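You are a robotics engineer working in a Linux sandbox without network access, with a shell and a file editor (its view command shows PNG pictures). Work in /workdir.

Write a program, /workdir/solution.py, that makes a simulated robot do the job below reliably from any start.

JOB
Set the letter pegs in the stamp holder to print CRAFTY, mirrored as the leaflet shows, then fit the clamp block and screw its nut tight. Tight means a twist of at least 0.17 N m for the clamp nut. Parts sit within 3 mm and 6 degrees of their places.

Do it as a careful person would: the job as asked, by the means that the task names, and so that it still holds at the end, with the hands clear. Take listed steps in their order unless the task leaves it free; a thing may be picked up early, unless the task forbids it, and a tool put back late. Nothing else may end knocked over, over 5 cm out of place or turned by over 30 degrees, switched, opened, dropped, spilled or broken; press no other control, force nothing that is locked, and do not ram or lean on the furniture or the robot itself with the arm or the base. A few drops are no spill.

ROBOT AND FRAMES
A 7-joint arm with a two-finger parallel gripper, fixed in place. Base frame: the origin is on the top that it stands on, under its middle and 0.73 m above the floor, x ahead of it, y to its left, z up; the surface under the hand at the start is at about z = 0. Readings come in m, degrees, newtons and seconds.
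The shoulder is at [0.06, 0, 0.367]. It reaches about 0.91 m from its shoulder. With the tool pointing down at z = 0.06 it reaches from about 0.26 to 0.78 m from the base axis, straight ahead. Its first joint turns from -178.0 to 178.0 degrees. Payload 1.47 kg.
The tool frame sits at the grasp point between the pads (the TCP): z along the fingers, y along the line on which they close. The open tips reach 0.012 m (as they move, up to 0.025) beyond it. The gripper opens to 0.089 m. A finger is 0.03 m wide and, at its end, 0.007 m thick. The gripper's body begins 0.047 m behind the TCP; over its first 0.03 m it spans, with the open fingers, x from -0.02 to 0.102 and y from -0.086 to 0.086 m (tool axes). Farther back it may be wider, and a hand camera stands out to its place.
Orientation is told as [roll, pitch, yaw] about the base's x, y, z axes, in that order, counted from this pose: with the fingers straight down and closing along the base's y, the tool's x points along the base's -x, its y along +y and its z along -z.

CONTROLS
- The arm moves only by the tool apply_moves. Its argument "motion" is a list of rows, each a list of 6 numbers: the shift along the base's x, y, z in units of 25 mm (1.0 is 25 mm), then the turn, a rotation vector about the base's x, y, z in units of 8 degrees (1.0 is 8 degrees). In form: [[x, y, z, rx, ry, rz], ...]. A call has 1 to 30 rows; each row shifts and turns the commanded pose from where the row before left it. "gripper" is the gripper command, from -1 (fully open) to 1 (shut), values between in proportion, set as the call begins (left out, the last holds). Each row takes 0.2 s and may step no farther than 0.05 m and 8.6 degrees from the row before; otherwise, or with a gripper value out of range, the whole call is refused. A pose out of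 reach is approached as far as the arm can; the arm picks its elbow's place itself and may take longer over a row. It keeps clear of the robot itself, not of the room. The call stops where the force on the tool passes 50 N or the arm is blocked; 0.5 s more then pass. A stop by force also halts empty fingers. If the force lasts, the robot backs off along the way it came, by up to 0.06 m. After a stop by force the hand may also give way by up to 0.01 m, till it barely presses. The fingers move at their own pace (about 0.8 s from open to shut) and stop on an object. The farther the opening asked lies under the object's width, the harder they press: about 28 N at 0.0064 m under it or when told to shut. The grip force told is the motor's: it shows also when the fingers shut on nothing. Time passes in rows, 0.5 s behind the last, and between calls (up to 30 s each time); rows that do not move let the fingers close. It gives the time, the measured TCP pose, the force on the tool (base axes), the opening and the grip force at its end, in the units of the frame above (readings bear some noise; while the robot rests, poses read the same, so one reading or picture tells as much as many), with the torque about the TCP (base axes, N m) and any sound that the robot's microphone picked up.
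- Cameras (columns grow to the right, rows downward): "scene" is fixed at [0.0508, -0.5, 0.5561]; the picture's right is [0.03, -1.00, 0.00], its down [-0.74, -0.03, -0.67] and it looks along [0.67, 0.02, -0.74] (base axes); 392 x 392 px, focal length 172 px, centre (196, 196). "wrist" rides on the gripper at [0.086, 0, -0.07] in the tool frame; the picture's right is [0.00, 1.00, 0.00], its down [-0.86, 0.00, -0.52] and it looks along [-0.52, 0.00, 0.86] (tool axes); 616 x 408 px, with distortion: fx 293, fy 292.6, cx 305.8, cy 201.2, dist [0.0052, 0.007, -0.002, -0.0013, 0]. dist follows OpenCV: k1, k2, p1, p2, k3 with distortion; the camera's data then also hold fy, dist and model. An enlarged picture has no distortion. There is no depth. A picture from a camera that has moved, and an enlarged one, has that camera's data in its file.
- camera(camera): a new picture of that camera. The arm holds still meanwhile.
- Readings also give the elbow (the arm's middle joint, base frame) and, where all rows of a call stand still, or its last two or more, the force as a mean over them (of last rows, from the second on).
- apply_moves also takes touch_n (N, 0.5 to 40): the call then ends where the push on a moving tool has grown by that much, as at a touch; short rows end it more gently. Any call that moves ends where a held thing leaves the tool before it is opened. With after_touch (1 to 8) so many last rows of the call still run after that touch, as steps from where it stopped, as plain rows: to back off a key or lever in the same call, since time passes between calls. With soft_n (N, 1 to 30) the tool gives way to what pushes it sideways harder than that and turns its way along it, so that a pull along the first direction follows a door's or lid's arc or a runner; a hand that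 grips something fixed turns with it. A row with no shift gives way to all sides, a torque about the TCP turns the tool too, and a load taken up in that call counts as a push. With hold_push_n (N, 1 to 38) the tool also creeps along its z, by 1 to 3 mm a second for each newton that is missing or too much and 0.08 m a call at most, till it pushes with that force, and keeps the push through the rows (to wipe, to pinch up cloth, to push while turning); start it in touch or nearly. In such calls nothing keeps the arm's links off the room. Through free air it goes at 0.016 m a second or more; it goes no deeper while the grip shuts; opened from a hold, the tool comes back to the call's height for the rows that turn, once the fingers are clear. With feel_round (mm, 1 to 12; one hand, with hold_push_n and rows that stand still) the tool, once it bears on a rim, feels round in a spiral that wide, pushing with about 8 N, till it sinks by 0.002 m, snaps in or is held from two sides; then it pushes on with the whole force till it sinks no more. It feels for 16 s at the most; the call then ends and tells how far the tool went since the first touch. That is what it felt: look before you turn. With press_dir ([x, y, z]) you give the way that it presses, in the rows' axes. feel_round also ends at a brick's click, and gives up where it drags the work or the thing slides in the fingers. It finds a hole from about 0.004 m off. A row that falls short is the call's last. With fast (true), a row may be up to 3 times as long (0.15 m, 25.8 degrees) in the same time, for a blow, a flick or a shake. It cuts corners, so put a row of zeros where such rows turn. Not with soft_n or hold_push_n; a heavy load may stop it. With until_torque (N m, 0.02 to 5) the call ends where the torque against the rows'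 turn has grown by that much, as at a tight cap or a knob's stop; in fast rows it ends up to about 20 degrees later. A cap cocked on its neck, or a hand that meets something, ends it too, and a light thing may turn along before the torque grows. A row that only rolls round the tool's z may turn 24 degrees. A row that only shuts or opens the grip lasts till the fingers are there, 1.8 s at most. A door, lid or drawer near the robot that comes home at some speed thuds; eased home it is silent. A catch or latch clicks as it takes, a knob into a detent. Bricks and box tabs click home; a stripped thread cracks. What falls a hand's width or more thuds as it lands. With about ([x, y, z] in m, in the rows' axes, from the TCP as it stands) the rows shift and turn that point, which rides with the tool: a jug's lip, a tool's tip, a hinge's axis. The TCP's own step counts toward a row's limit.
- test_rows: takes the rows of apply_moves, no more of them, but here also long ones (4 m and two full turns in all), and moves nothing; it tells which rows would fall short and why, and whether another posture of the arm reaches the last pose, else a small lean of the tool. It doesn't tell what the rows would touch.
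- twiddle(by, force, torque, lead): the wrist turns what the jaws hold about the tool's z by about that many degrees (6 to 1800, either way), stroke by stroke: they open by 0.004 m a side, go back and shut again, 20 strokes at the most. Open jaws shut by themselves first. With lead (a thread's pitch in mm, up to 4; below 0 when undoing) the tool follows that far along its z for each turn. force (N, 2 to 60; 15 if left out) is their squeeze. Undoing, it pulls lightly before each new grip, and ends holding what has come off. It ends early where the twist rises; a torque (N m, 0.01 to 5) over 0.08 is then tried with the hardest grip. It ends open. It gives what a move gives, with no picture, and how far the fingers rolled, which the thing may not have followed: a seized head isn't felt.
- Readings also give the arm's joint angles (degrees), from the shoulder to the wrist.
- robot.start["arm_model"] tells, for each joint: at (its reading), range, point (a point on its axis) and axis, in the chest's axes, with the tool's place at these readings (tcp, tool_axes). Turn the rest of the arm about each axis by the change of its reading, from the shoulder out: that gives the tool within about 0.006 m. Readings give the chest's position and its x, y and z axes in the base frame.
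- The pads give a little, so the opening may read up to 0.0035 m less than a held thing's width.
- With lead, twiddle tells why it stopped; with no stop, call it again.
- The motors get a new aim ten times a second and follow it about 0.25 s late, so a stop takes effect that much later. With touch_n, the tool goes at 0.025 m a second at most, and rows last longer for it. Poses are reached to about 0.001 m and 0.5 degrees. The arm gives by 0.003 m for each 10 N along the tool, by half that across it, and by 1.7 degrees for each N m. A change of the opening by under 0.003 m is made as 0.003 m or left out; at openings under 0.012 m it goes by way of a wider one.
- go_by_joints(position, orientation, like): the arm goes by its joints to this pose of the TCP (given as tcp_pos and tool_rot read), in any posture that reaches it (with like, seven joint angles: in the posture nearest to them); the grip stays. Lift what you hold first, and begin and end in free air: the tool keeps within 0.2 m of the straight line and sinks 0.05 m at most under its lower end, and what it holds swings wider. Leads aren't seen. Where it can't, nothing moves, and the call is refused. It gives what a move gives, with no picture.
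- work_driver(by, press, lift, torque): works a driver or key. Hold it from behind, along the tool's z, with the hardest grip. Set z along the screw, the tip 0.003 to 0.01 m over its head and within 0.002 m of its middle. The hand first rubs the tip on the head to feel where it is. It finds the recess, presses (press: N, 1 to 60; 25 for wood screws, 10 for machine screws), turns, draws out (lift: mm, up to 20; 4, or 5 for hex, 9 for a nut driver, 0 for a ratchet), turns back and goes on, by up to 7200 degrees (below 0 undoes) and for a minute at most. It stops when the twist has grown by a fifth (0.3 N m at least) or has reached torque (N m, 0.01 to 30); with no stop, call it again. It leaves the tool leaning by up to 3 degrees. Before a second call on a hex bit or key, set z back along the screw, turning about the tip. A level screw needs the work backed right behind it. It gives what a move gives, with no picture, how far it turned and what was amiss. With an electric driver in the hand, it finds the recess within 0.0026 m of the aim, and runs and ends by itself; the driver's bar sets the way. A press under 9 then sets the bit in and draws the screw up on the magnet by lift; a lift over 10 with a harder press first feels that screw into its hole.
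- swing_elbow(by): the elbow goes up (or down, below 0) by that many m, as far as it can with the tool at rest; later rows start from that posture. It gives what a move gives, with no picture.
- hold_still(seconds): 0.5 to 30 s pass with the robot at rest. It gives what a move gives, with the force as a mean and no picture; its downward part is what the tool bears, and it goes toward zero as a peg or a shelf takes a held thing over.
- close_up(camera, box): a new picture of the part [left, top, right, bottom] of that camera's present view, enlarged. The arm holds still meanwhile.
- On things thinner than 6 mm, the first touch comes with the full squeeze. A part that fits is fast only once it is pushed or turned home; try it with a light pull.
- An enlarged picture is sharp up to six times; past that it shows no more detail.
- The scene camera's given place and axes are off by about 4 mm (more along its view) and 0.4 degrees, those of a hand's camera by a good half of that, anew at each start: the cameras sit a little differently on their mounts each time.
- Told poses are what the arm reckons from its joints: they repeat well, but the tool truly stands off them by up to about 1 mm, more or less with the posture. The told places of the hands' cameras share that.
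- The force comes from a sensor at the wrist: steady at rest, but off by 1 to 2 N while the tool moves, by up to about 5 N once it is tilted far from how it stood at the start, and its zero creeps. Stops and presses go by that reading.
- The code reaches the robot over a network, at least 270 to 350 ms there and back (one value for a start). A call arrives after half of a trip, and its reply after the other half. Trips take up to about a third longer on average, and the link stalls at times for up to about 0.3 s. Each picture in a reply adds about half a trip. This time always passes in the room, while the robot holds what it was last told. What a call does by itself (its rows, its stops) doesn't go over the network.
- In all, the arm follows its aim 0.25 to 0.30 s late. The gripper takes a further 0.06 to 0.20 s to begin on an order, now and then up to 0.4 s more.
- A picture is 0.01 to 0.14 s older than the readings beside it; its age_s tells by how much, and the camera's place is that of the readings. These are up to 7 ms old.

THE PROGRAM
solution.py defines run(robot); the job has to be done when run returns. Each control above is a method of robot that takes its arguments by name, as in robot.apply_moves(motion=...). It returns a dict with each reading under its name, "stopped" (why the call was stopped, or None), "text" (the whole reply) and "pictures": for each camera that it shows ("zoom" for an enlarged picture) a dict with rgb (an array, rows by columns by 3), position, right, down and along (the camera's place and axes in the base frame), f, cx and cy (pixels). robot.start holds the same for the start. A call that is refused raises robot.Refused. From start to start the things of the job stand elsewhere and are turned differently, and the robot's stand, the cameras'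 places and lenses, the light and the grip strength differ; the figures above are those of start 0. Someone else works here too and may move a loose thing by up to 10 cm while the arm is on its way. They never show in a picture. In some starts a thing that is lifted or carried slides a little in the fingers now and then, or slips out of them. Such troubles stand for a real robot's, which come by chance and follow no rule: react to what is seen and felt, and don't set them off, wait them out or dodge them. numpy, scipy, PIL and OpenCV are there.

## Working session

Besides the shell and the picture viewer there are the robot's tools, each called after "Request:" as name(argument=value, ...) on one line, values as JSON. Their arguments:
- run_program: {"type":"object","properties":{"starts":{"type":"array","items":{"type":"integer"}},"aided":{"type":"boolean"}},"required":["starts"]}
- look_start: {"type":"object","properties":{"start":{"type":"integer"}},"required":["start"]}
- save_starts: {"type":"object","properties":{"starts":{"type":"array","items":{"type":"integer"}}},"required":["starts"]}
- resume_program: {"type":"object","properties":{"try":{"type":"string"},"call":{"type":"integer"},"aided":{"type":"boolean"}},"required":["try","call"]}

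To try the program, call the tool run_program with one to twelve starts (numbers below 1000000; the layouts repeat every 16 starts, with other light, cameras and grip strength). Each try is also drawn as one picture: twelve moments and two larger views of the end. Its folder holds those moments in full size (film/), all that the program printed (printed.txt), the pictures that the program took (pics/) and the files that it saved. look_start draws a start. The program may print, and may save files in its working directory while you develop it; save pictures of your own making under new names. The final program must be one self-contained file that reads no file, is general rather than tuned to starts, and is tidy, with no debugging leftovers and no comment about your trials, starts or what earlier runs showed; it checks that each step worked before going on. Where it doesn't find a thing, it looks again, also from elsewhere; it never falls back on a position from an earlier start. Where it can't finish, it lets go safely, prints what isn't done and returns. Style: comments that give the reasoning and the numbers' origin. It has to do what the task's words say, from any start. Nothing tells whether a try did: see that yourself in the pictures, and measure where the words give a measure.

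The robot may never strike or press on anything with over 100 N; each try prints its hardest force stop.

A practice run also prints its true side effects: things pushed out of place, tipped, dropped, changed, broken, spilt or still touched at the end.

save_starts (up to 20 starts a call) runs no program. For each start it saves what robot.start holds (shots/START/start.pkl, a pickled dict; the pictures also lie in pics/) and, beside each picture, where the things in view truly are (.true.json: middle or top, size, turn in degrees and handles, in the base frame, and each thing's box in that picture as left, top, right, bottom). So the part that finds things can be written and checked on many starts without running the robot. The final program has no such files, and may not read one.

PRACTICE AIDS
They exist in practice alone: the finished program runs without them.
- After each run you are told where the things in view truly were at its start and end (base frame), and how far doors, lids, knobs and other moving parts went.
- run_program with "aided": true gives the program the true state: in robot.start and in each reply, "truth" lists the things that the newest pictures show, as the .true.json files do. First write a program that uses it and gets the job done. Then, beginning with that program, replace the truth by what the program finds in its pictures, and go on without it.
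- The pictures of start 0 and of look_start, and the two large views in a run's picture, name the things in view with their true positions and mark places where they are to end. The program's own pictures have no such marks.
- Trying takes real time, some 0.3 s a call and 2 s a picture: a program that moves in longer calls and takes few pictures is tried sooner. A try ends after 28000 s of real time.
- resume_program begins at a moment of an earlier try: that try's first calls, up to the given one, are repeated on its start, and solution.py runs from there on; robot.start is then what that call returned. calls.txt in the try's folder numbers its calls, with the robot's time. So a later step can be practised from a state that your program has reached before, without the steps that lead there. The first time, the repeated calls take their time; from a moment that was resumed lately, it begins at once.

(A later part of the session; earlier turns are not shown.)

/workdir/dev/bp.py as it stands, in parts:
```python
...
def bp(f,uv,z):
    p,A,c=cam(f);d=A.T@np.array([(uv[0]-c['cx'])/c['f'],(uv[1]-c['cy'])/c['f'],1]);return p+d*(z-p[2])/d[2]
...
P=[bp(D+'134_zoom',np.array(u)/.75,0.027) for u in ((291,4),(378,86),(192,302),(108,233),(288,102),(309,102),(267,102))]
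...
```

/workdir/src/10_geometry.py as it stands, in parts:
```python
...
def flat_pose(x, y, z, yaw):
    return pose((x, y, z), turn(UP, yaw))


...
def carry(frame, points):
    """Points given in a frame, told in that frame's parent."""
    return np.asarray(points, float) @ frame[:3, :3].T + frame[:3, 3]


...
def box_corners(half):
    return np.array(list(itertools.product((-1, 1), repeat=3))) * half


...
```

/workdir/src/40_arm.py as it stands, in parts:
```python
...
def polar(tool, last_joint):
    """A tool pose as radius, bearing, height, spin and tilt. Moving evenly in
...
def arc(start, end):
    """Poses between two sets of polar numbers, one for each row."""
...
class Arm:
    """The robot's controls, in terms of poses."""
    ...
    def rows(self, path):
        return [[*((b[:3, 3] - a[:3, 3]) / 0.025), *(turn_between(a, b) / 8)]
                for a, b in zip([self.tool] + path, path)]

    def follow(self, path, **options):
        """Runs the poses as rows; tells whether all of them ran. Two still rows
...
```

View /workdir/pics/m.png

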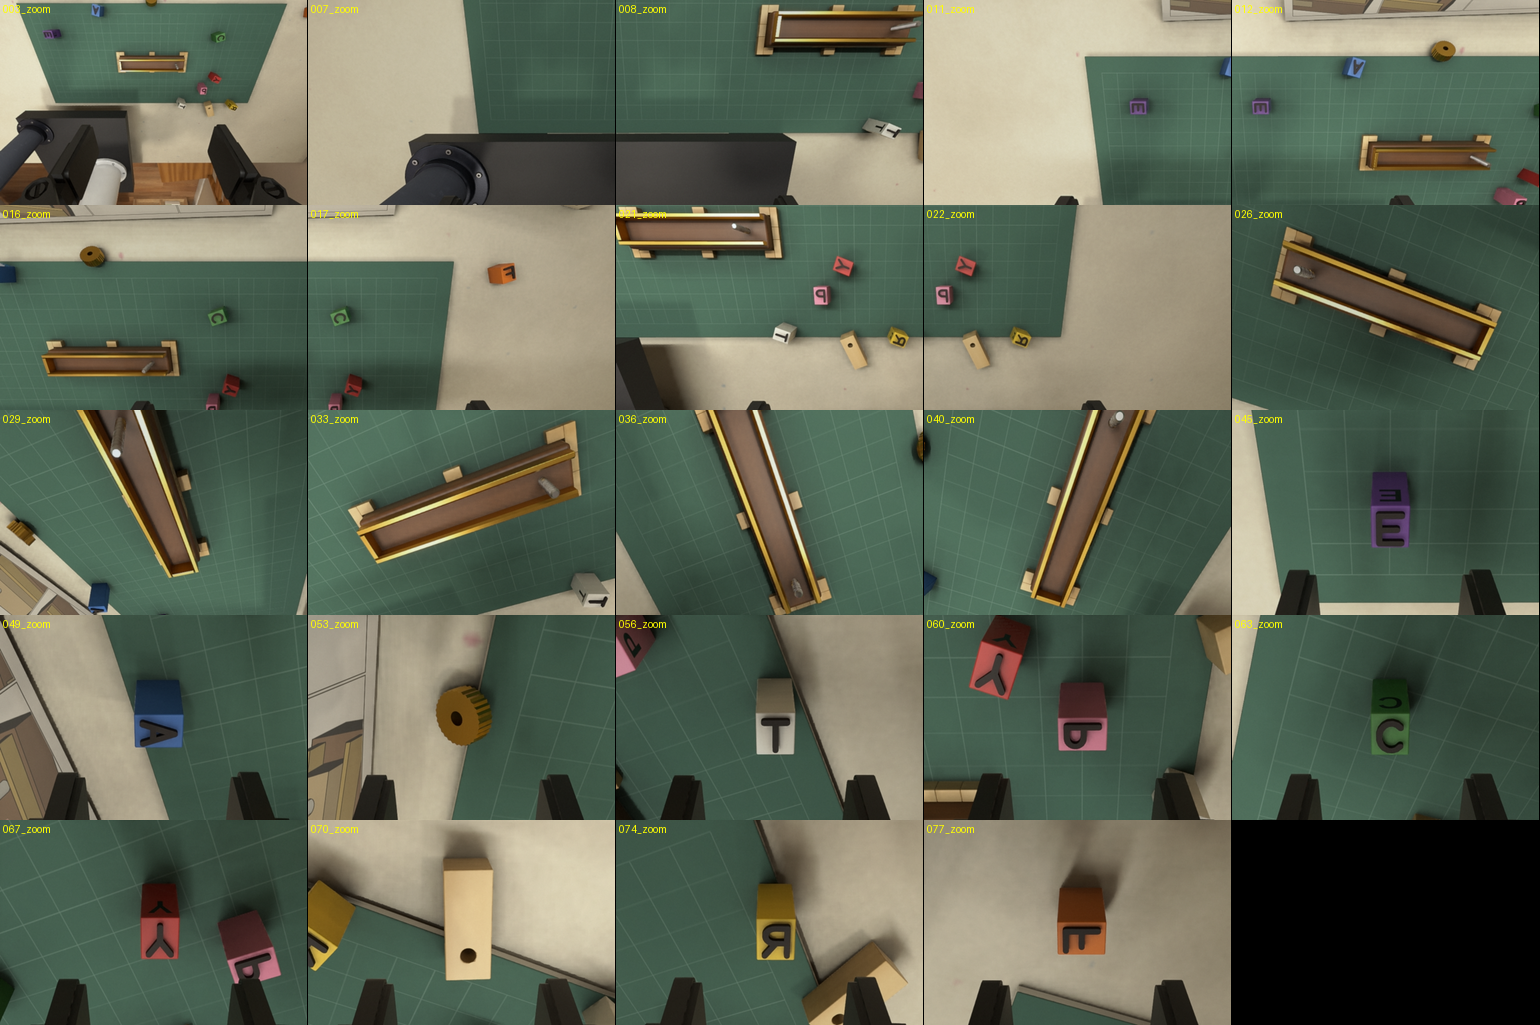

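Request:
run_program(starts=[0,1,2,4,5,6,8,9,10,11,12,13], aided=true)

```text
start 0: the program ran to its end; ended at 73 s after 65 calls; force stops 0; side effects: none; picture: runs/009_start0/film.png
truly, at the start (base frame, m): red letter peg middle [0.423, -0.393, 0.024], turned 19.0 degrees; white letter peg middle [0.474, -0.45, 0.018], turned 168.0 degrees; orange letter peg middle [0.262, -0.421, 0.024], turned 118.0 degrees; blue letter peg middle [0.286, -0.466, 0.024], turned -115.0 degrees; yellow letter peg middle [0.167, -0.508, 0.018], turned 116.0 degrees; green letter peg middle [0.27, -0.211, 0.024], turned -82.0 degrees; clamp block middle [0.266, -0.299, 0.016], turned -130.0 degrees; clamp nut middle [0.155, -0.642, 0.006], turned -39.0 degrees; stamp holder middle [0.33, -0.455, 0.033], turned -90.0 degrees; stamp project board middle [0.33, -0.455, 0.007], turned -90.0 degrees; purple letter peg middle [0.4, -0.225, 0.024], turned 0.0 degrees; stamp leaflet middle [0.624, -0.459, 0.133], turned -90.0 degrees; pink letter peg middle [0.26, -0.595, 0.024], turned -90.0 degrees
truly, at the end (base frame, m): yellow letter peg middle [0.167, -0.508, 0.018], turned 116.0 degrees; clamp nut middle [0.155, -0.642, 0.006], turned -39.0 degrees; pink letter peg middle [0.26, -0.595, 0.024], turned -90.0 degrees; stamp holder middle [0.33, -0.455, 0.033], turned -90.0 degrees; stamp project board middle [0.33, -0.455, 0.007], turned -90.0 degrees
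sample on an easel [0.18, 0.15, 0.237] [0.372 0.28  0.119] -12.0
stamp leaflet [0.42, 0.193, 0.265] [0.004 0.294 0.133] 0.0

start 1: the program ran to its end; ended at 78 s after 65 calls; force stops 0; side effects: none; picture: runs/009_start1/film.png
truly, at the start (base frame, m): red letter peg middle [0.293, -0.673, 0.01], turned -180.0 degrees; white letter peg middle [0.157, -0.491, 0.024], turned 155.0 degrees; orange letter peg middle [0.352, -0.602, 0.024], turned -128.0 degrees; blue letter peg middle [0.282, -0.069, 0.024], turned -34.0 degrees; yellow letter peg middle [0.204, -0.237, 0.024], turned -16.0 degrees; green letter peg middle [0.388, -0.179, 0.024], turned 149.0 degrees; clamp block middle [0.195, -0.55, 0.016], turned 34.0 degrees; clamp nut middle [0.337, -0.672, 0.006], turned 24.0 degrees; pink letter peg middle [0.21, -0.495, 0.024], turned -90.0 degrees; stamp holder middle [0.28, -0.355, 0.033], turned -90.0 degrees; stamp project board middle [0.28, -0.355, 0.007], turned -90.0 degrees; stamp leaflet middle [0.544, -0.327, 0.133], turned -87.0 degrees; purple letter peg middle [0.35, -0.125, 0.024], turned 0.0 degrees
truly, at the end (base frame, m): red letter peg middle [0.293, -0.673, 0.01], turned -180.0 degrees; white letter peg middle [0.157, -0.491, 0.024], turned 155.0 degrees; orange letter peg middle [0.352, -0.602, 0.024], turned -128.0 degrees; yellow letter peg middle [0.204, -0.237, 0.024], turned -16.0 degrees; clamp block middle [0.195, -0.55, 0.016], turned 34.0 degrees; clamp nut middle [0.337, -0.672, 0.006], turned 24.0 degrees; pink letter peg middle [0.21, -0.495, 0.024], turned -90.0 degrees; sample on an easel middle [0.56, -0.727, 0.119], turned -102.0 degrees; stamp holder middle [0.28, -0.355, 0.033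], turned -90.0 degrees; stamp project board middle [0.28, -0.355, 0.007], turned -90.0 degrees; stamp leaflet middle [0.544, -0.327, 0.133], turned -87.0 degrees
sample on an easel [0.18, 0.15, 0.237] [0.372 0.28  0.119] -12.0
stamp leaflet [0.42, 0.193, 0.265] [-0.028  0.264  0.133] 3.0

start 2: the program ran to its end; ended at 106 s after 132 calls; force stops 0; side effects: none; picture: runs/009_start2/film.png
truly, at the start (base frame, m): red letter peg middle [0.122, -0.558, 0.024], turned 54.0 degrees; white letter peg middle [0.198, -0.162, 0.024], turned 171.0 degrees; orange letter peg middle [0.328, -0.481, 0.024], turned -20.0 degrees; blue letter peg middle [0.188, -0.325, 0.024], turned -22.0 degrees; yellow letter peg middle [0.35, -0.614, 0.024], turned -36.0 degrees; green letter peg middle [0.285, -0.5, 0.024], turned 143.0 degrees; clamp block middle [0.385, -0.301, 0.01], turned -85.0 degrees; clamp nut middle [0.15, -0.385, 0.012], turned 139.0 degrees; pink letter peg middle [0.16, -0.545, 0.024], turned -90.0 degrees; stamp holder middle [0.23, -0.405, 0.033], turned -90.0 degrees; stamp project board middle [0.23, -0.405, 0.007], turned -90.0 degrees
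truly, at the end (base frame, m): red letter peg middle [0.122, -0.558, 0.024], turned 54.0 degrees; white letter peg middle [0.198, -0.162, 0.024], turned 171.0 degrees; orange letter peg middle [0.328, -0.481, 0.024], turned -20.0 degrees; blue letter peg middle [0.188, -0.325, 0.024], turned -22.0 degrees; yellow letter peg middle [0.35, -0.614, 0.024], turned -36.0 degrees; green letter peg middle [0.285, -0.5, 0.024], turned 143.0 degrees; pink letter peg middle [0.16, -0.545, 0.024], turned -90.0 degrees; stamp holder middle [0.23, -0.405, 0.033], turned -90.0 degrees; stamp project board middle [0.23, -0.405, 0.007], turned -90.0 degrees; stamp leaflet middle [0.496, -0.332, 0.133], turned -91.0 degrees; sample on an easel middle [0.51, -0.777, 0.119], turned -102.0 degrees
.      0.      0.  ] [ -64.   55.   -0.   68.    0.   57. -118.]
yellow letter peg cannot [  0.71 -60.09   0.12 -24.09   0.     0.     0.  ] [-64.  58.  -0.  63.   0.  59. -28.]
yellow letter peg cannot [ 6.9000e-01 -5.7970e+01  1.1000e-01 -1.1197e+02 -1.3910e+01 -5.6100e+00
  0.0000e+00] [ -55.   50.   -5.   82.  -14.   44. -102.]
yellow letter peg cannot [  0.71 -60.82   0.12  65.18   0.     0.     0.  ] [-65.  57.  -0.  65.   0.  58.  61.]
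yellow letter peg cannot [ 6.7000e-01 -6.0930e+01  1.1000e-01 -1.1493e+02  8.4300e+00 -1.8140e+01
  0.0000e+00] [ -74.   42.    8.  101.   15.   21. -136.]
yellow letter peg cannot [  0.69 -60.93   0.12 -24.93   6.32 -13.6    0.  ] [-71.  45.   4.  92.   9.  31. -39.]
yellow letter peg cannot [ 7.0000e-01 -6.0540e+01  1.2000e-01  1.5546e+02  0.0000e+00  0.0000e+00
  0.0000e+00] [-65.  55.  -0.  69.   0.  56. 151.]
yellow letter peg cannot [  0.7  -57.66   0.11 -21.66 -18.59  -7.38   0.  ] [-52.  50.  -8.  82. -19.  42.  -6.]
yellow letter peg cannot [ 6.8000e-01 -6.2700e+01  1.1000e-01 -1.1404e+02  2.1930e+01 -1.1610e+01
  0.0000e+00] [ -81.   49.   10.   86.   25.   41. -145.]
yellow letter peg cannot [  0.7  -58.97   0.12  67.03 -13.81  -5.85   0.  ] [-56.  50.  -5.  81. -14.  44.  76.]
yellow letter peg cannot [ 6.700e-01 -5.914e+01  1.100e-01 -1.158e+02 -5.280e+00 -2.425e+01
  0.000e+00] [ -58.   40.   -6.  111.   -4.    5. -114.]
yellow letter peg cannot [  0.67 -61.78   0.11 -25.78  13.05 -27.01   0.  ] [-89.  43.  23. 108.  22.   8. -60.]
yellow letter peg cannot [  0.68 -61.96   0.11  64.04   8.76 -17.98   0.  ] [-75.  43.   8.  99.  15.  23.  43.]
yellow letter peg cannot [ 6.800e-01 -6.140e+01  1.100e-01  1.546e+02  6.430e+00 -1.355e+01
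  0.000e+00] [-71.  44.   5.  95.  10.  29. 139.]
yellow letter peg cannot [  0.71 -63.27   0.11 -29.93  24.56  -3.52   0.  ] [-79.  60.   7.  64.  21.  60. -54.]
yellow letter peg cannot [  0.68 -58.39   0.11 -19.73 -13.22 -21.     0.  ] [-50.  42. -13. 104. -18.  14.  -3.]
yellow letter peg cannot [ 6.9000e-01 -6.4330e+01  1.0000e-01 -1.1292e+02  3.5210e+01 -4.7700e+00
  0.0000e+00] [ -85.   62.   10.   64.   30.   63. -144.]
yellow letter peg cannot [  0.69 -63.67   0.11  64.99  22.13 -11.23   0.  ] [-81.  51.   9.  83.  25.  43.  35.]
yellow letter peg cannot [  0.69 -57.17   0.11  68.83 -27.98 -10.83   0.  ] [-45.  49. -12.  88. -32.  39.  97.]
sample on an easel [0.18, 0.15, 0.237] [0.372 0.28  0.119] -12.0
stamp leaflet [0.42, 0.193, 0.265] [-0.073  0.266  0.133] -1.0

start 4: the program ran to its end; ended at 76 s after 65 calls; force stops 0; side effects: none; picture: runs/009_start4/film.png
truly, at the start (base frame, m): red letter peg middle [0.446, -0.447, 0.018], turned -4.0 degrees; white letter peg middle [0.405, -0.14, 0.024], turned -59.0 degrees; orange letter peg middle [0.108, -0.29, 0.018], turned -81.0 degrees; blue letter peg middle [0.39, -0.073, 0.024], turned 59.0 degrees; clamp block middle [0.249, -0.093, 0.016], turned 6.0 degrees; purple letter peg middle [0.35, -0.075, 0.024], turned 0.0 degrees; stamp leaflet middle [0.572, -0.333, 0.133], turned -91.0 degrees; stamp holder middle [0.28, -0.305, 0.033], turned -90.0 degrees; stamp project board middle [0.28, -0.305, 0.007], turned -90.0 degrees
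truly, at the end (base frame, m): red letter peg middle [0.446, -0.447, 0.018], turned -4.0 degrees; white letter peg middle [0.405, -0.14, 0.024], turned -59.0 degrees; orange letter peg middle [0.108, -0.29, 0.018], turned -81.0 degrees; blue letter peg middle [0.39, -0.073, 0.024], turned 59.0 degrees; yellow letter peg middle [0.124, -0.58, 0.008], turned 74.0 degrees; green letter peg middle [0.298, -0.466, 0.024], turned -172.0 degrees; clamp block middle [0.249, -0.093, 0.016], turned 6.0 degrees; clamp nut middle [0.266, -0.582, 0.012], turned -172.0 degrees; pink letter peg middle [0.21, -0.445, 0.024], turned -90.0 degrees; sample on an easel middle [0.56, -0.677, 0.119], turned -102.0 degrees; stamp holder middle [0.28, -0.305, 0.033], turned -90.0 degrees; stamp project board middle [0.28, -0.305, 0.007], turned -90.0 degrees; stamp leaflet middle [0.572, -0.333, 0.133], turned -91.0 degrees
sample on an easel [0.18, 0.15, 0.237] [0.372 0.28  0.119] -12.0
stamp leaflet [0.42, 0.193, 0.265] [0.028 0.292 0.133] -1.0

start 5: the program ran to its end; ended at 71 s after 65 calls; force stops 0; side effects: none; picture: runs/009_start5/film.png
truly, at the start (base frame, m): red letter peg middle [0.382, -0.652, 0.024], turned -150.0 degrees; white letter peg middle [0.352, -0.507, 0.024], turned -151.0 degrees; orange letter peg middle [0.219, -0.325, 0.024], turned -121.0 degrees; blue letter peg middle [0.375, -0.303, 0.024], turned -56.0 degrees; yellow letter peg middle [0.389, -0.531, 0.024], turned -59.0 degrees; green letter peg middle [0.366, -0.264, 0.024], turned -56.0 degrees; clamp block middle [0.299, -0.133, 0.016], turned 83.0 degrees; clamp nut middle [0.188, -0.45, 0.012], turned 178.0 degrees; stamp leaflet middle [0.567, -0.363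, 0.133], turned -93.0 degrees; purple letter peg middle [0.35, -0.175, 0.024], turned 0.0 degrees; stamp holder middle [0.28, -0.405, 0.033], turned -90.0 degrees; stamp project board middle [0.28, -0.405, 0.007], turned -90.0 degrees
truly, at the end (base frame, m): red letter peg middle [0.382, -0.652, 0.024], turned -150.0 degrees; white letter peg middle [0.352, -0.507, 0.024], turned -151.0 degrees; sample on an easel middle [0.56, -0.777, 0.119], turned -102.0 degrees; stamp holder middle [0.28, -0.405, 0.033], turned -90.0 degrees; stamp project board middle [0.28, -0.405, 0.007], turned -90.0 degrees; stamp leaflet middle [0.567, -0.363, 0.133], turned -93.0 degrees
sample on an easel [0.18, 0.15, 0.237] [0.372 0.28  0.119] -12.0
stamp leaflet [0.42, 0.193, 0.265] [-0.042  0.287  0.133] -3.0

start 6: the program ran to its end; ended at 67 s after 65 calls; force stops 0; side effects: none; picture: runs/009_start6/film.png
truly, at the start (base frame, m): red letter peg middle [0.48, -0.653, 0.018], turned 167.0 degrees; white letter peg middle [0.355, -0.134, 0.024], turned -129.0 degrees; orange letter peg middle [0.428, -0.401, 0.024], turned 34.0 degrees; blue letter peg middle [0.393, -0.241, 0.024], turned 51.0 degrees; yellow letter peg middle [0.261, -0.32, 0.024], turned 39.0 degrees; green letter peg middle [0.411, -0.46, 0.024], turned -151.0 degrees; clamp block middle [0.342, -0.194, 0.016], turned -122.0 degrees; clamp nut middle [0.206, -0.345, 0.012], turned 10.0 degrees; stamp leaflet middle [0.593, -0.353, 0.133], turned -90.0 degrees; purple letter peg middle [0.4, -0.125, 0.024], turned 0.0 degrees; stamp holder middle [0.33, -0.355, 0.033], turned -90.0 degrees; stamp project board middle [0.33, -0.355, 0.007], turned -90.0 degrees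; pink letter peg middle [0.26, -0.495, 0.024], turned -90.0 degrees
truly, at the end (base frame, m): red letter peg middle [0.48, -0.653, 0.018], turned 167.0 degrees; white letter peg middle [0.355, -0.134, 0.024], turned -129.0 degrees; orange letter peg middle [0.428, -0.401, 0.024], turned 34.0 degrees; blue letter peg middle [0.393, -0.241, 0.024], turned 51.0 degrees; yellow letter peg middle [0.261, -0.32, 0.024], turned 39.0 degrees; green letter peg middle [0.411, -0.46, 0.024], turned -151.0 degrees; clamp block middle [0.342, -0.194, 0.016], turned -122.0 degrees; sample on an easel middle [0.61, -0.727, 0.119], turned -102.0 degrees; pink letter peg middle [0.26, -0.495, 0.024], turned -90.0 degrees; stamp leaflet middle [0.593, -0.353, 0.133], turned -90.0 degrees; stamp holder middle [0.33, -0.355, 0.033], turned -90.0 degrees; stamp project board middle [0.33, -0.355, 0.007], turned -90.0 degrees
sample on an easel [0.18, 0.15, 0.237] [0.372 0.28  0.119] -12.0
stamp leaflet [0.42, 0.193, 0.265] [-0.002  0.263  0.133] 0.0

start 8: the program ran to its end; ended at 79 s after 65 calls; force stops 0; side effects: none; picture: runs/009_start8/film.png
truly, at the start (base frame, m): red letter peg middle [0.106, -0.57, 0.018], turned 41.0 degrees; white letter peg middle [0.289, -0.08, 0.024], turned -32.0 degrees; orange letter peg middle [0.18, -0.357, 0.024], turned -4.0 degrees; blue letter peg middle [0.408, -0.343, 0.024], turned -117.0 degrees; yellow letter peg middle [0.348, -0.412, 0.024], turned 34.0 degrees; green letter peg middle [0.13, -0.315, 0.008], turned -46.0 degrees; clamp block middle [0.305, -0.18, 0.016], turned 105.0 degrees; clamp nut middle [0.279, -0.664, 0.006], turned 23.0 degrees; pink letter peg middle [0.21, -0.445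, 0.024], turned -90.0 degrees; stamp holder middle [0.28, -0.305, 0.033], turned -90.0 degrees; stamp project board middle [0.28, -0.305, 0.007], turned -90.0 degrees
truly, at the end (base frame, m): red letter peg middle [0.106, -0.57, 0.018], turned 41.0 degrees; white letter peg middle [0.289, -0.08, 0.024], turned -32.0 degrees; orange letter peg middle [0.18, -0.357, 0.024], turned -4.0 degrees; blue letter peg middle [0.408, -0.343, 0.024], turned -117.0 degrees; yellow letter peg middle [0.348, -0.412, 0.024], turned 34.0 degrees; green letter peg middle [0.13, -0.315, 0.008], turned -46.0 degrees; clamp block middle [0.305, -0.18, 0.016], turned 105.0 degrees; clamp nut middle [0.279, -0.664, 0.006], turned 23.0 degrees; sample on an easel middle [0.56, -0.677, 0.119], turned -102.0 degrees; stamp holder middle [0.28, -0.305, 0.033], turned -90.0 degrees; stamp project board middle [0.28, -0.305, 0.007], turned -90.0 degrees
sample on an easel [0.18, 0.15, 0.237] [0.372 0.28  0.119] -12.0
stamp leaflet [0.42, 0.193, 0.265] [-0.073  0.27   0.133] -2.0

start 9: the program ran to its end; ended at 73 s after 65 calls; force stops 0; side effects: none; picture: runs/009_start9/film.png
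truly, at the start (base frame, m): red letter peg middle [0.458, -0.545, 0.024], turned 78.0 degrees; white letter peg middle [0.422, -0.33, 0.024], turned 35.0 degrees; orange letter peg middle [0.21, -0.572, 0.024], turned 61.0 degrees; blue letter peg middle [0.427, -0.391, 0.024], turned -4.0 degrees; yellow letter peg middle [0.444, -0.272, 0.024], turned 99.0 degrees; green letter peg middle [0.283, -0.15, 0.024], turned 160.0 degrees; clamp block middle [0.438, -0.196, 0.016], turned -25.0 degrees; clamp nut middle [0.337, -0.481, 0.012], turned 53.0 degrees; pink letter peg middle [0.26, -0.445, 0.024], turned -90.0 degrees; stamp holder middle [0.33, -0.305, 0.033], turned -90.0 degrees; stamp project board middle [0.33, -0.305, 0.007], turned -90.0 degrees
truly, at the end (base frame, m): red letter peg middle [0.458, -0.545, 0.024], turned 78.0 degrees; white letter peg middle [0.422, -0.33, 0.024], turned 35.0 degrees; orange letter peg middle [0.21, -0.572, 0.024], turned 61.0 degrees; blue letter peg middle [0.427, -0.391, 0.024], turned -4.0 degrees; yellow letter peg middle [0.444, -0.272, 0.024], turned 99.0 degrees; green letter peg middle [0.283, -0.15, 0.024], turned 160.0 degrees; clamp block middle [0.438, -0.196, 0.016], turned -25.0 degrees; clamp nut middle [0.337, -0.481, 0.012], turned 53.0 degrees; pink letter peg middle [0.26, -0.445, 0.024], turned -90.0 degrees; stamp holder middle [0.33, -0.305, 0.033], turned -90.0 degrees; stamp project board middle [0.33, -0.305, 0.007], turned -90.0 degrees; sample on an easel middle [0.61, -0.677, 0.119], turned -102.0 degrees
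sample on an easel [0.18, 0.15, 0.237] [0.372 0.28  0.119] -12.0
stamp leaflet [0.42, 0.193, 0.265] [0.    0.256 0.133] -1.0

start 10: the program ran to its end; ended at 78 s after 65 calls; force stops 0; side effects: none; picture: runs/009_start10/film.png
truly, at the start (base frame, m): red letter peg middle [0.382, -0.244, 0.024], turned 116.0 degrees; white letter peg middle [0.441, -0.325, 0.024], turned 63.0 degrees; purple letter peg middle [0.4, -0.075, 0.024], turned 0.0 degrees; stamp leaflet middle [0.618, -0.232, 0.133], turned -89.0 degrees; stamp holder middle [0.33, -0.305, 0.033], turned -90.0 degrees; stamp project board middle [0.33, -0.305, 0.007], turned -90.0 degrees
truly, at the end (base frame, m): yellow letter peg middle [0.293, -0.674, 0.018], turned 47.0 degrees; clamp nut middle [0.295, -0.589, 0.012], turned 178.0 degrees; sample on an easel middle [0.61, -0.677, 0.119], turned -102.0 degrees; stamp holder middle [0.33, -0.305, 0.033], turned -90.0 degrees; stamp project board middle [0.33, -0.305, 0.007], turned -90.0 degrees
sample on an easel [0.18, 0.15, 0.237] [0.372 0.28  0.119] -12.0
stamp leaflet [0.42, 0.193, 0.265] [-0.073  0.288  0.133] 1.0

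start 11: the program ran to its end; ended at 79 s after 65 calls; force stops 0; side effects: none; picture: runs/009_start11/film.png
truly, at the start (base frame, m): red letter peg middle [0.358, -0.605, 0.024], turned 124.0 degrees; white letter peg middle [0.266, -0.275, 0.024], turned -78.0 degrees; orange letter peg middle [0.44, -0.453, 0.024], turned 33.0 degrees; blue letter peg middle [0.359, -0.015, 0.008], turned 143.0 degrees; yellow letter peg middle [0.421, -0.573, 0.024], turned -37.0 degrees; green letter peg middle [0.354, -0.167, 0.024], turned 16.0 degrees; clamp block middle [0.233, -0.538, 0.016], turned 36.0 degrees; clamp nut middle [0.298, -0.663, 0.007], turned -158.0 degrees; pink letter peg middle [0.26, -0.495, 0.024], turned -90.0 degrees; stamp holder middle [0.33, -0.355, 0.033], turned -90.0 degrees; stamp project board middle [0.33, -0.355, 0.007], turned -90.0 degrees
truly, at the end (base frame, m): red letter peg middle [0.358, -0.605, 0.024], turned 124.0 degrees; blue letter peg middle [0.359, -0.015, 0.008], turned 143.0 degrees; yellow letter peg middle [0.421, -0.573, 0.024], turned -37.0 degrees; clamp block middle [0.233, -0.538, 0.016], turned 36.0 degrees; clamp nut middle [0.298, -0.663, 0.007], turned -158.0 degrees; pink letter peg middle [0.26, -0.495, 0.024], turned -90.0 degrees; sample on an easel middle [0.61, -0.727, 0.119], turned -102.0 degrees; stamp holder middle [0.33, -0.355, 0.033], turned -90.0 degrees; stamp project board middle [0.33, -0.355, 0.007], turned -90.0 degrees
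sample on an easel [0.18, 0.15, 0.237] [0.372 0.28  0.119] -12.0
stamp leaflet [0.42, 0.193, 0.265] [-0.046  0.252  0.133] 2.0

start 12: the program ran to its end; ended at 77 s after 65 calls; force stops 0; side effects: none; picture: runs/009_start12/film.png
truly, at the start (base frame, m): red letter peg middle [0.187, -0.661, 0.024], turned 55.0 degrees; white letter peg middle [0.145, -0.487, 0.024], turned 27.0 degrees; orange letter peg middle [0.321, -0.225, 0.024], turned -70.0 degrees; blue letter peg middle [0.141, -0.373, 0.024], turned -124.0 degrees; yellow letter peg middle [0.298, -0.739, 0.008], turned 75.0 degrees; green letter peg middle [0.387, -0.292, 0.008], turned 6.0 degrees; clamp block middle [0.279, -0.365, 0.016], turned 105.0 degrees; clamp nut middle [0.32, -0.495, 0.012], turned 13.0 degrees; pink letter peg middle [0.16, -0.545, 0.024], turned -90.0 degrees; stamp holder middle [0.23, -0.405, 0.033], turned -90.0 degrees; stamp project board middle [0.23, -0.405, 0.007], turned -90.0 degrees
truly, at the end (base frame, m): orange letter peg middle [0.321, -0.225, 0.024], turned -70.0 degrees; blue letter peg middle [0.141, -0.373, 0.024], turned -124.0 degrees; yellow letter peg middle [0.298, -0.739, 0.008], turned 75.0 degrees; green letter peg middle [0.387, -0.292, 0.008], turned 6.0 degrees; clamp block middle [0.279, -0.365, 0.016], turned 105.0 degrees; clamp nut middle [0.32, -0.495, 0.012], turned 13.0 degrees; sample on an easel middle [0.51, -0.777, 0.119], turned -102.0 degrees; stamp holder middle [0.23, -0.405, 0.033], turned -90.0 degrees; stamp project board middle [0.23, -0.405, 0.007], turned -90.0 degrees; stamp leaflet middle [0.509, -0.406, 0.133], turned -94.0 degrees
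sample on an easel [0.18, 0.15, 0.237] [0.372 0.28  0.119] -12.0
stamp leaflet [0.42, 0.193, 0.265] [0.001 0.279 0.133] -4.0

start 13: the program ran to its end; ended at 77 s after 65 calls; force stops 0; side effects: none; picture: runs/009_start13/film.png
truly, at the start (base frame, m): blue letter peg middle [0.338, -0.243, 0.024], turned -144.0 degrees; yellow letter peg middle [0.506, -0.388, 0.024], turned -102.0 degrees; green letter peg middle [0.462, -0.229, 0.024], turned 133.0 degrees; clamp block middle [0.521, -0.162, 0.01], turned 27.0 degrees; stamp holder middle [0.395, -0.33, 0.033], turned -180.0 degrees
truly, at the end (base frame, m): red letter peg middle [0.179, -0.487, 0.018], turned 160.0 degrees; orange letter peg middle [0.071, -0.3, 0.01], turned 93.0 degrees; blue letter peg middle [0.338, -0.243, 0.024], turned -144.0 degrees; clamp block middle [0.521, -0.162, 0.01], turned 27.0 degrees; pink letter peg middle [0.255, -0.26, 0.024], turned -180.0 degrees; sample on an easel middle [0.023, -0.61, 0.119], turned 168.0 degrees; stamp holder middle [0.395, -0.33, 0.033], turned -180.0 degrees; stamp project board middle [0.395, -0.33, 0.007], turned -180.0 degrees
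sample on an easel [0.18, 0.15, 0.237] [0.372 0.28  0.119] -12.0
stamp leaflet [0.42, 0.193, 0.265] [-0.023  0.275  0.133] 1.0
```

Request:
run_program(starts=[14,15], aided=true)

```text
start 14: the program ran to its end; ended at 81 s after 65 calls; force stops 0; side effects: none; picture: runs/010_start14/film.png
truly, at the start (base frame, m): red letter peg middle [0.672, 0.373, 0.018], turned -36.0 degrees; white letter peg middle [0.122, 0.428, 0.024], turned -115.0 degrees; orange letter peg middle [0.405, 0.391, 0.024], turned 159.0 degrees; blue letter peg middle [-0.025, 0.274, 0.008], turned -160.0 degrees; yellow letter peg middle [0.333, 0.43, 0.024], turned 112.0 degrees; green letter peg middle [0.301, 0.231, 0.024], turned -35.0 degrees; clamp block middle [0.543, 0.267, 0.016], turned 96.0 degrees; clamp nut middle [0.341, 0.486, 0.006], turned 82.0 degrees; stamp leaflet middle [0.252, 0.613, 0.133], turned 0.0 degrees; purple letter peg middle [0.075, 0.4, 0.024], turned 90.0 degrees; stamp holder middle [0.305, 0.33, 0.033], turned 0.0 degrees; stamp project board middle [0.305, 0.33, 0.007], turned 0.0 degrees; pink letter peg middle [0.445, 0.26, 0.024], turned 0.0 degrees
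truly, at the end (base frame, m): red letter peg middle [0.672, 0.373, 0.018], turned -36.0 degrees; white letter peg middle [0.122, 0.428, 0.024], turned -115.0 degrees; orange letter peg middle [0.405, 0.391, 0.024], turned 159.0 degrees; blue letter peg middle [-0.025, 0.274, 0.008], turned -160.0 degrees; yellow letter peg middle [0.333, 0.43, 0.024], turned 112.0 degrees; green letter peg middle [0.301, 0.231, 0.024], turned -35.0 degrees; clamp block middle [0.543, 0.267, 0.016], turned 96.0 degrees; clamp nut middle [0.341, 0.486, 0.006], turned 82.0 degrees; sample on an easel middle [0.677, 0.61, 0.119], turned -12.0 degrees; pink letter peg middle [0.445, 0.26, 0.024], turned 0.0 degrees; stamp holder middle [0.305, 0.33, 0.033], turned 0.0 degrees; stamp project board middle [0.305, 0.33, 0.007], turned 0.0 degrees
sample on an easel [0.18, 0.15, 0.237] [0.372 0.28  0.119] -12.0
stamp leaflet [0.42, 0.193, 0.265] [-0.053  0.283  0.133] 0.0

start 15: the program ran to its end; ended at 80 s after 65 calls; force stops 0; side effects: none; picture: runs/010_start15/film.png
truly, at the start (base frame, m): red letter peg middle [0.437, -0.545, 0.018], turned -96.0 degrees; white letter peg middle [0.322, -0.195, 0.024], turned 41.0 degrees; orange letter peg middle [0.215, -0.193, 0.024], turned 11.0 degrees; blue letter peg middle [0.232, -0.05, 0.024], turned 101.0 degrees; yellow letter peg middle [0.124, -0.281, 0.018], turned 131.0 degrees; green letter peg middle [0.386, -0.349, 0.024], turned -144.0 degrees; clamp block middle [0.176, -0.446, 0.016], turned -91.0 degrees; clamp nut middle [0.235, -0.674, 0.006], turned -171.0 degrees; pink letter peg middle [0.21, -0.445, 0.024], turned -90.0 degrees; stamp holder middle [0.28, -0.305, 0.033], turned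 -90.0 degrees; stamp project board middle [0.28, -0.305, 0.007], turned -90.0 degrees
truly, at the end (base frame, m): clamp block middle [0.176, -0.446, 0.016], turned -91.0 degrees; clamp nut middle [0.235, -0.674, 0.006], turned -171.0 degrees; sample on an easel middle [0.56, -0.677, 0.119], turned -102.0 degrees; stamp holder middle [0.28, -0.305, 0.033], turned -90.0 degrees; stamp project board middle [0.28, -0.305, 0.007], turned -90.0 degrees
sample on an easel [0.18, 0.15, 0.237] [0.372 0.28  0.119] -12.0
stamp leaflet [0.42, 0.193, 0.265] [-0.009  0.282  0.133] 1.0
```

```bash
cd /workdir; mkdir -p data; for d in runs/008_start* runs/009_start* runs/010_start*; do cp $d/data.pkl data/${d##*start}.pkl; done; ls data
head -c 1200 runs/009_start2/printed.txt; grep -c cannot runs/0{08,09,10}_*/printed.txt | grep -v ":0"; sed -n '40,62p' runs/009_start2/calls.txt | tr '\n' ';'; python3 -c "
import pickle
d=pickle.load(open('data/2.pkl','rb'));print([(p['tag'][:6],p['tool'][:3,3].round(3).tolist()) for p in d['pics'][-10:]])"
```

```text
0.pkl
1.pkl
10.pkl
11.pkl
12.pkl
13.pkl
14.pkl
15.pkl
2.pkl
3.pkl
4.pkl
5.pkl
6.pkl
7.pkl
8.pkl
9.pkl
orange letter peg cannot [ 5.8000e-01 -5.5160e+01  1.2000e-01 -1.2516e+02  0.0000e+00  0.0000e+00
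  0.0000e+00] [ -60.   32.   -0.  110.    0.   38. -130.]
orange letter peg cannot [  0.59 -55.32   0.12 -35.32   0.     0.     0.  ] [-60.  33.  -0. 108.   0.  39. -40.]
orange letter peg cannot [  0.59 -56.25   0.12  53.75   0.     0.     0.  ] [-61.  33.  -0. 108.   0.  39.  49.]
green letter peg cannot [   0.57  -59.69    0.12 -112.69    0.      0.      0.  ] [ -65.   32.   -0.  111.    0.   38. -118.]
green letter peg cannot [  0.58 -60.05   0.12 -23.05   0.     0.     0.  ] [-65.  33.  -0. 108.   0.  39. -29.]
green letter peg cannot [   0.58  -61.94    0.12 -114.94   13.6     6.33    0.  ] [ -75.   39.    3.   97.   13.   53. -133.]
pink letter peg cannot [  0.57 -72.98   0.12 -72.98   0.     0.     0.  ] [-79.  33.  -0. 108.   0.  39. -79.]
pink letter peg cannot [ 5.400e-01 -7.270e+01  1.100e-01 -1.627e+02 -4.460e+00 -1.432e+01
  0.000e+00] [ -75.   25.   -4.  130.   -6.   11. -162.]
pink letter peg cannot [  0.57 -73.83   0.12  16.17   0.     0.     0.  ] [-80.  34.  -0. 107.   0.  39.  10.]
pink letter peg cannot [  0.56 -75.4    0.12 -75.4   14.52  -3.78   0.  ] [ -91.   33runs/009_start2/printed.txt:67
40 47.7 s apply_moves;41 48.1 s close_up;42 48.6 s test_rows;43 51.0 s apply_moves;44 51.3 s close_up;45 51.9 s test_rows;46 54.2 s apply_moves;47 54.6 s close_up;48 55.1 s test_rows;49 58.2 s apply_moves;50 58.6 s close_up;51 59.1 s test_rows;52 59.4 s test_rows;53 59.8 s test_rows;54 60.2 s test_rows;55 64.3 s apply_moves;56 64.6 s close_up;57 65.2 s test_rows;58 65.5 s test_rows;59 65.8 s test_rows;60 66.2 s test_rows;61 68.7 s apply_moves;62 69.0 s close_up;[('white ', [0.193, -0.192, 0.114]), ('purple', [0.3, -0.182, 0.119]), ('clamp ', [0.385, -0.308, 0.104]), ('blue l', [0.186, -0.331, 0.119]), ('clamp ', [0.155, -0.39, 0.106]), ('orange', [0.338, -0.452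, 0.114]), ('green ', [0.264, -0.475, 0.113]), ('pink l', [0.16, -0.503, 0.11]), ('red le', [0.154, -0.516, 0.102]), ('yellow', [0.353, -0.554, 0.098])]
```

```bash
cd /workdir; cat src/10_geometry.py src/40_arm.py > solution.py; cat >> solution.py <<'EOF'
def run(robot):
    print(robot.start['text'], list(robot.start))
    arm=Arm(robot); print(polar(arm.tool,arm.state['joint angles'][6]).round(2))
    a=polar(arm.tool,arm.state['joint angles'][6]); b=np.array([0.59,-55.32,0.12,-35.32,0,0,0])
    print(robot.test_rows(motion=arm.rows(arc(a,b)))['text'])
    print(arm.follow(arc(a,b)),arm.state['text'])
    r=robot.go_by_joints(position=[0.336,-0.485,0.15],orientation=[0,0,160],like=[-60,33,0,108,0,39,-40]); print(r['text'])
EOF
```

```text
(no output)
```

Request:
resume_program(try="runs/009_start2", call=49, aided=true)

```text
start 2: the program ran to its end; ended at 64 s after 3 calls; force stops 0; side effects: none; picture: runs/011_start2/film.png
truly, at the start (base frame, m): red letter peg middle [0.122, -0.558, 0.024], turned 54.0 degrees; white letter peg middle [0.198, -0.162, 0.024], turned 171.0 degrees; orange letter peg middle [0.328, -0.481, 0.024], turned -20.0 degrees; blue letter peg middle [0.188, -0.325, 0.024], turned -22.0 degrees; yellow letter peg middle [0.35, -0.614, 0.024], turned -36.0 degrees; green letter peg middle [0.285, -0.5, 0.024], turned 143.0 degrees; clamp block middle [0.385, -0.301, 0.01], turned -85.0 degrees; clamp nut middle [0.15, -0.385, 0.012], turned 139.0 degrees; pink letter peg middle [0.16, -0.545, 0.024], turned -90.0 degrees; stamp holder middle [0.23, -0.405, 0.033], turned -90.0 degrees; stamp project board middle [0.23, -0.405, 0.007], turned -90.0 degrees
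truly, at the end (base frame, m): red letter peg middle [0.122, -0.558, 0.024], turned 54.0 degrees; white letter peg middle [0.198, -0.162, 0.024], turned 171.0 degrees; orange letter peg middle [0.328, -0.481, 0.024], turned -20.0 degrees; yellow letter peg middle [0.35, -0.614, 0.024], turned -36.0 degrees; green letter peg middle [0.285, -0.5, 0.024], turned 143.0 degrees; clamp block middle [0.385, -0.301, 0.01], turned -85.0 degrees; clamp nut middle [0.15, -0.385, 0.012], turned 139.0 degrees; stamp holder middle [0.23, -0.405, 0.033], turned -90.0 degrees; stamp project board middle [0.23, -0.405, 0.007], turned -90.0 degrees; pink letter peg middle [0.16, -0.545, 0.024], turned -90.0 degrees; stamp leaflet middle [0.496, -0.332, 0.133], turned -91.0 degrees; sample on an easel middle [0.51, -0.777, 0.119], turned -102.0 degrees; purple letter peg middle [0.3, -0.175, 0.024], turned 0.0 degrees
t: 58.2
tcp_pos: [0.1557, -0.3901, 0.1057]
tool_rot: [-0.1, 0.2, 139.1]
force: [-0.1, -0.1, 0.1]
mean force: [0.33, -0.21, -0.07]
ft_torque: [0.01, -0.01, -0.01]
gripper_width: 0.0401
finger_force: 0.2
joint angles: [-175.3, -66.5, 99.7, 136.4, 79.9, 66.7, -86.7]
elbow: [0.335, -0.0289, 0.4759]
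joints allow a turn about the tool's z of: [260.0, -80.0]
chest position: [0.0001, -0.0, 0.367]
chest axes: [[1.0, 0.0, 0.0], [0.0, 1.0, 0.0], [0.0, 0.0, 1.0]] ['stopped', 'text', 't', 'tcp_pos', 'tool_rot', 'force', 'mean force', 'ft_torque', 'gripper_width', 'finger_force', 'joint angles', 'elbow', "joints allow a turn about the tool's z of", 'chest position', 'chest axes', 'truth', 'pictures', 'arm_model']
[  0.42 -68.24   0.11 -27.34   0.18  -0.13   0.  ]
would fall short: row 2, 3, 4, 5 (row 2: joint 1 at its end (1 is at the shoulder); short by 0.008 m and 1.0 degrees; another posture of the arm reaches the last pose)
False t: 59.9
tcp_pos: [0.2139, -0.4299, 0.1114]
tool_rot: [0.2, 0.0, 146.6]
force: [-0.1, 0.1, -0.2]
ft_torque: [-0.02, -0.03, 0.0]
gripper_width: 0.0401
finger_force: 0.1
joint angles: [-175.2, -91.2, 90.8, 124.7, 91.4, 89.9, -86.6]
elbow: [0.3558, -0.028, 0.3601]
out of reach, approached as far as the arm can: row 2 (row 2: joint 1 at its end (1 is at the shoulder); short by 0.008 m and 1.0 degrees)
joints allow a turn about the tool's z of: [260.0, -90.0]
chest position: [0.0001, -0.0, 0.367]
chest axes: [[1.0, 0.0001, 0.0], [-0.0001, 1.0, 0.0], [0.0, 0.0, 1.0]]
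t: 63.9
tcp_pos: [0.3357, -0.4851, 0.1499]
tool_rot: [0.0, -0.3, 159.9]
force: [-0.4, -0.3, 0.1]
ft_torque: [0.05, -0.07, -0.01]
gripper_width: 0.0401
finger_force: 0.1
joint angles: [-59.8, 30.1, -0.6, 106.8, 0.2, 43.3, -40.4]
elbow: [0.1561, -0.1661, 0.594]
chest position: [0.0001, -0.0, 0.367]
chest axes: [[1.0, 0.0, 0.0], [0.0, 1.0, 0.0], [0.0, 0.0, 1.0]]
```

```bash
cd /workdir
cat > dev/colstat.py <<'EOF'
import pickle
exec(open('src/10_geometry.py').read())
def pr(p,P):
    d=np.asarray(P)-p['position'];return np.stack([p['cx']+p['f']*(d@p['right'])/(d@p['along']),p['cy']+p['f']*(d@p['down'])/(d@p['along'])],-1)
def patch(p,P):
    m=np.zeros(p['rgb'].shape[:2],np.uint8);cv2.fillConvexPoly(m,cv2.convexHull(pr(p,P).astype(np.int32)),1);return p['rgb'][m>0].astype(float)
S={}
for s in range(16):
    d=pickle.load(open(f'data/{s}.pkl','rb'));T=d['truth'];h=T['stamp holder'];H=flat_pose(*h['centre'][:2],0,h['yaw'])
    o=d['pics'][0];sq=box_corners(np.array([.02,.02,0]))
    mat=np.median(patch(o,carry(H,box_corners(np.array([.25,.11,0])))),0);tab=np.median(patch(o,carry(H,box_corners(np.array([.03,.1,0]))+[.35,0,0])),0)
    print(s,len(T),'mat',mat,'tab',tab, np.log(mat/mat[1]).round(2)[[0,2]],np.log(tab/tab[1]).round(2)[[0,2]])
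    for p in d['pics']:
        if p['tag'] in T and T[p['tag']]['tilt']==0:
            t=T[p['tag']];F=flat_pose(*t['centre'],t['yaw']);hf=np.array(t['size'])/2
            px=patch(p,carry(F,box_corners(hf*0.7)));l=px.max(1);px=px[l>np.percentile(l,35)]
            for q in (px[px.max(1)>=np.percentile(px.max(1),85)],px[px.max(1)<=np.percentile(px.max(1),25)]):
                c=np.median(q,0);S.setdefault(p['tag'][:10],[]).append((c,tab,mat))
img=np.full((800,1100,3),255,np.uint8)
for n,v in S.items():
    c=np.array([x[0] for x in v]);w=np.array([x[1]/x[1].mean() for x in v]);k=c/w;ch=k/k.sum(1,keepdims=True)
    a=np.stack([ch[:,0]-ch[:,1],ch[:,1]-ch[:,2]],1)
    hs=cv2.cvtColor((k/255).astype(np.float32)[None],cv2.COLOR_RGB2HSV)[0];hs[:,0]=(hs[:,0]+40)%360-40
    print(n,'H',np.percentile(hs[:,0],[0,10,50,90,100]).round(),'S',np.percentile(hs[:,1],[0,10,50,90,100]).round(2),'V',np.percentile(hs[:,2],[0,50,100]).round(2))
m=np.array([x[2]/(x[1]/x[1].mean()) for x in S['pink lette']]);hs=cv2.cvtColor((m/255).astype(np.float32)[None],cv2.COLOR_RGB2HSV)[0];print('mat',hs.min(0),hs.max(0))
EOF
python3 dev/colstat.py
```

```text
0 14 mat [64. 85. 73.] tab [160. 147. 128.] [-0.28 -0.15] [ 0.08 -0.14]
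1 14 mat [75. 98. 78.] tab [183. 164. 135.] [-0.27 -0.23] [ 0.11 -0.19]
2 14 mat [ 89. 111.  92.] tab [208. 181. 153.] [-0.22 -0.19] [ 0.14 -0.17]
3 14 mat [ 82. 105.  84.] tab [198. 176. 144.] [-0.25 -0.22] [ 0.12 -0.2 ]
4 14 mat [ 73. 100.  84.] tab [179. 171. 145.] [-0.31 -0.17] [ 0.05 -0.16]
5 14 mat [ 79. 104.  86.] tab [195. 178. 149.] [-0.27 -0.19] [ 0.09 -0.18]
6 14 mat [71. 94. 77.] tab [181. 163. 136.] [-0.28 -0.2 ] [ 0.1  -0.18]
7 14 mat [ 78. 104.  87.] tab [183. 171. 145.] [-0.29 -0.18] [ 0.07 -0.16]
8 14 mat [76. 99. 84.] tab [187. 169. 145.] [-0.26 -0.16] [ 0.1  -0.15]
9 14 mat [80. 99. 81.] tab [198. 172. 142.] [-0.21 -0.2 ] [ 0.14 -0.19]
10 14 mat [ 89. 122. 105.] tab [217. 208. 181.] [-0.32 -0.15] [ 0.04 -0.14]
11 14 mat [ 95. 123. 105.] tab [228. 206. 179.] [-0.26 -0.16] [ 0.1  -0.14]
12 14 mat [ 96. 131. 111.] tab [222. 211. 181.] [-0.31 -0.17] [ 0.05 -0.15]
13 14 mat [ 75. 100.  82.] tab [177. 163. 137.] [-0.29 -0.2 ] [ 0.08 -0.17]
14 14 mat [70. 92. 80.] tab [181. 167. 146.] [-0.27 -0.14] [ 0.08 -0.13]
15 14 mat [ 88. 116.  96.] tab [212. 193. 163.] [-0.28 -0.19] [ 0.09 -0.17]
green lett H [111. 113. 126. 132. 137.] S [0.12 0.37 0.44 0.51 0.58] V [0.15 0.34 0.62]
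purple let H [250. 256. 261. 265. 270.] S [0.14 0.45 0.5  0.52 0.56] V [0.18 0.32 0.63]
clamp bloc H [34. 36. 38. 40. 49.] S [0.15 0.2  0.24 0.29 0.5 ] V [0.22 0.73 0.93]
red letter H [-6. -4.  1.  5.  7.] S [0.49 0.53 0.65 0.75 0.81] V [0.17 0.42 0.75]
orange let H [19. 21. 25. 27. 29.] S [0.55 0.57 0.75 0.86 0.92] V [0.22 0.54 0.86]
white lett H [ 37.  43. 201. 223. 227.] S [0.01 0.03 0.08 0.13 0.18] V [0.25 0.57 1.09]
blue lette H [213. 215. 220. 222. 257.] S [0.12 0.57 0.64 0.73 0.77] V [0.18 0.48 0.99]
yellow let H [44. 47. 48. 51. 55.] S [0.5  0.58 0.72 0.8  0.86] V [0.25 0.47 0.75]
pink lette H [-40. -37. -18. 314. 319.] S [0.28 0.32 0.37 0.41 0.43] V [0.24 0.47 0.88]
clamp nut H [ 39.  39.  44.  81. 209.] S [0.21 0.22 0.62 0.68 0.76] V [0.35 0.73 1.12]
mat [173.6769       0.2979821    0.32879817] [178.92061      0.31979537   0.49830562]
```

```bash
cd /workdir
cat > dev/cleat.py <<'EOF'
exec(open('dev/bp.py').read().split("D='runs")[0])
D='runs/005_start0/pics/'
loc=lambda P:np.round([-(P[1]+0.455)*1e3-0.2,(P[0]-0.33)*1e3+0.4],1).tolist()
print([loc(bp(D+'014_zoom',(u-616,v-822),0.015)) for u,v in ((728,826),(1137,826),(732,886),(1133,886),(737,979),(1126,979),(797,887),(1072,887))])
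print([loc(bp(D+'012_zoom',(u,v-822),0.015)) for u,v in ((128,1051),(492,1051),(132,1129),(487,1129),(135,1178),(484,1178))])
D='runs/007_start0/pics/'
print([loc(bp(D+'139_zoom',np.array((u-924,v))/.75,0.015)) for u,v in ((1009,131),(1009,204),(1310,132),(1310,206),(1272,132))])
EOF
python3 dev/cleat.py
```

```text
[[-90.0, -26.1], [-90.2, 26.3], [-82.7, -26.1], [-82.9, 26.4], [-70.8, -26.2], [-70.9, 26.5], [-82.6, -17.6], [-82.7, 18.4]]
[[70.6, -26.1], [70.4, 26.3], [82.3, -26.2], [82.2, 26.5], [90.1, -26.1], [89.9, 26.7]]
[[6.9, 26.1], [-5.9, 26.1], [6.9, -26.2], [-6.0, -26.3], [6.9, -19.6]]
```

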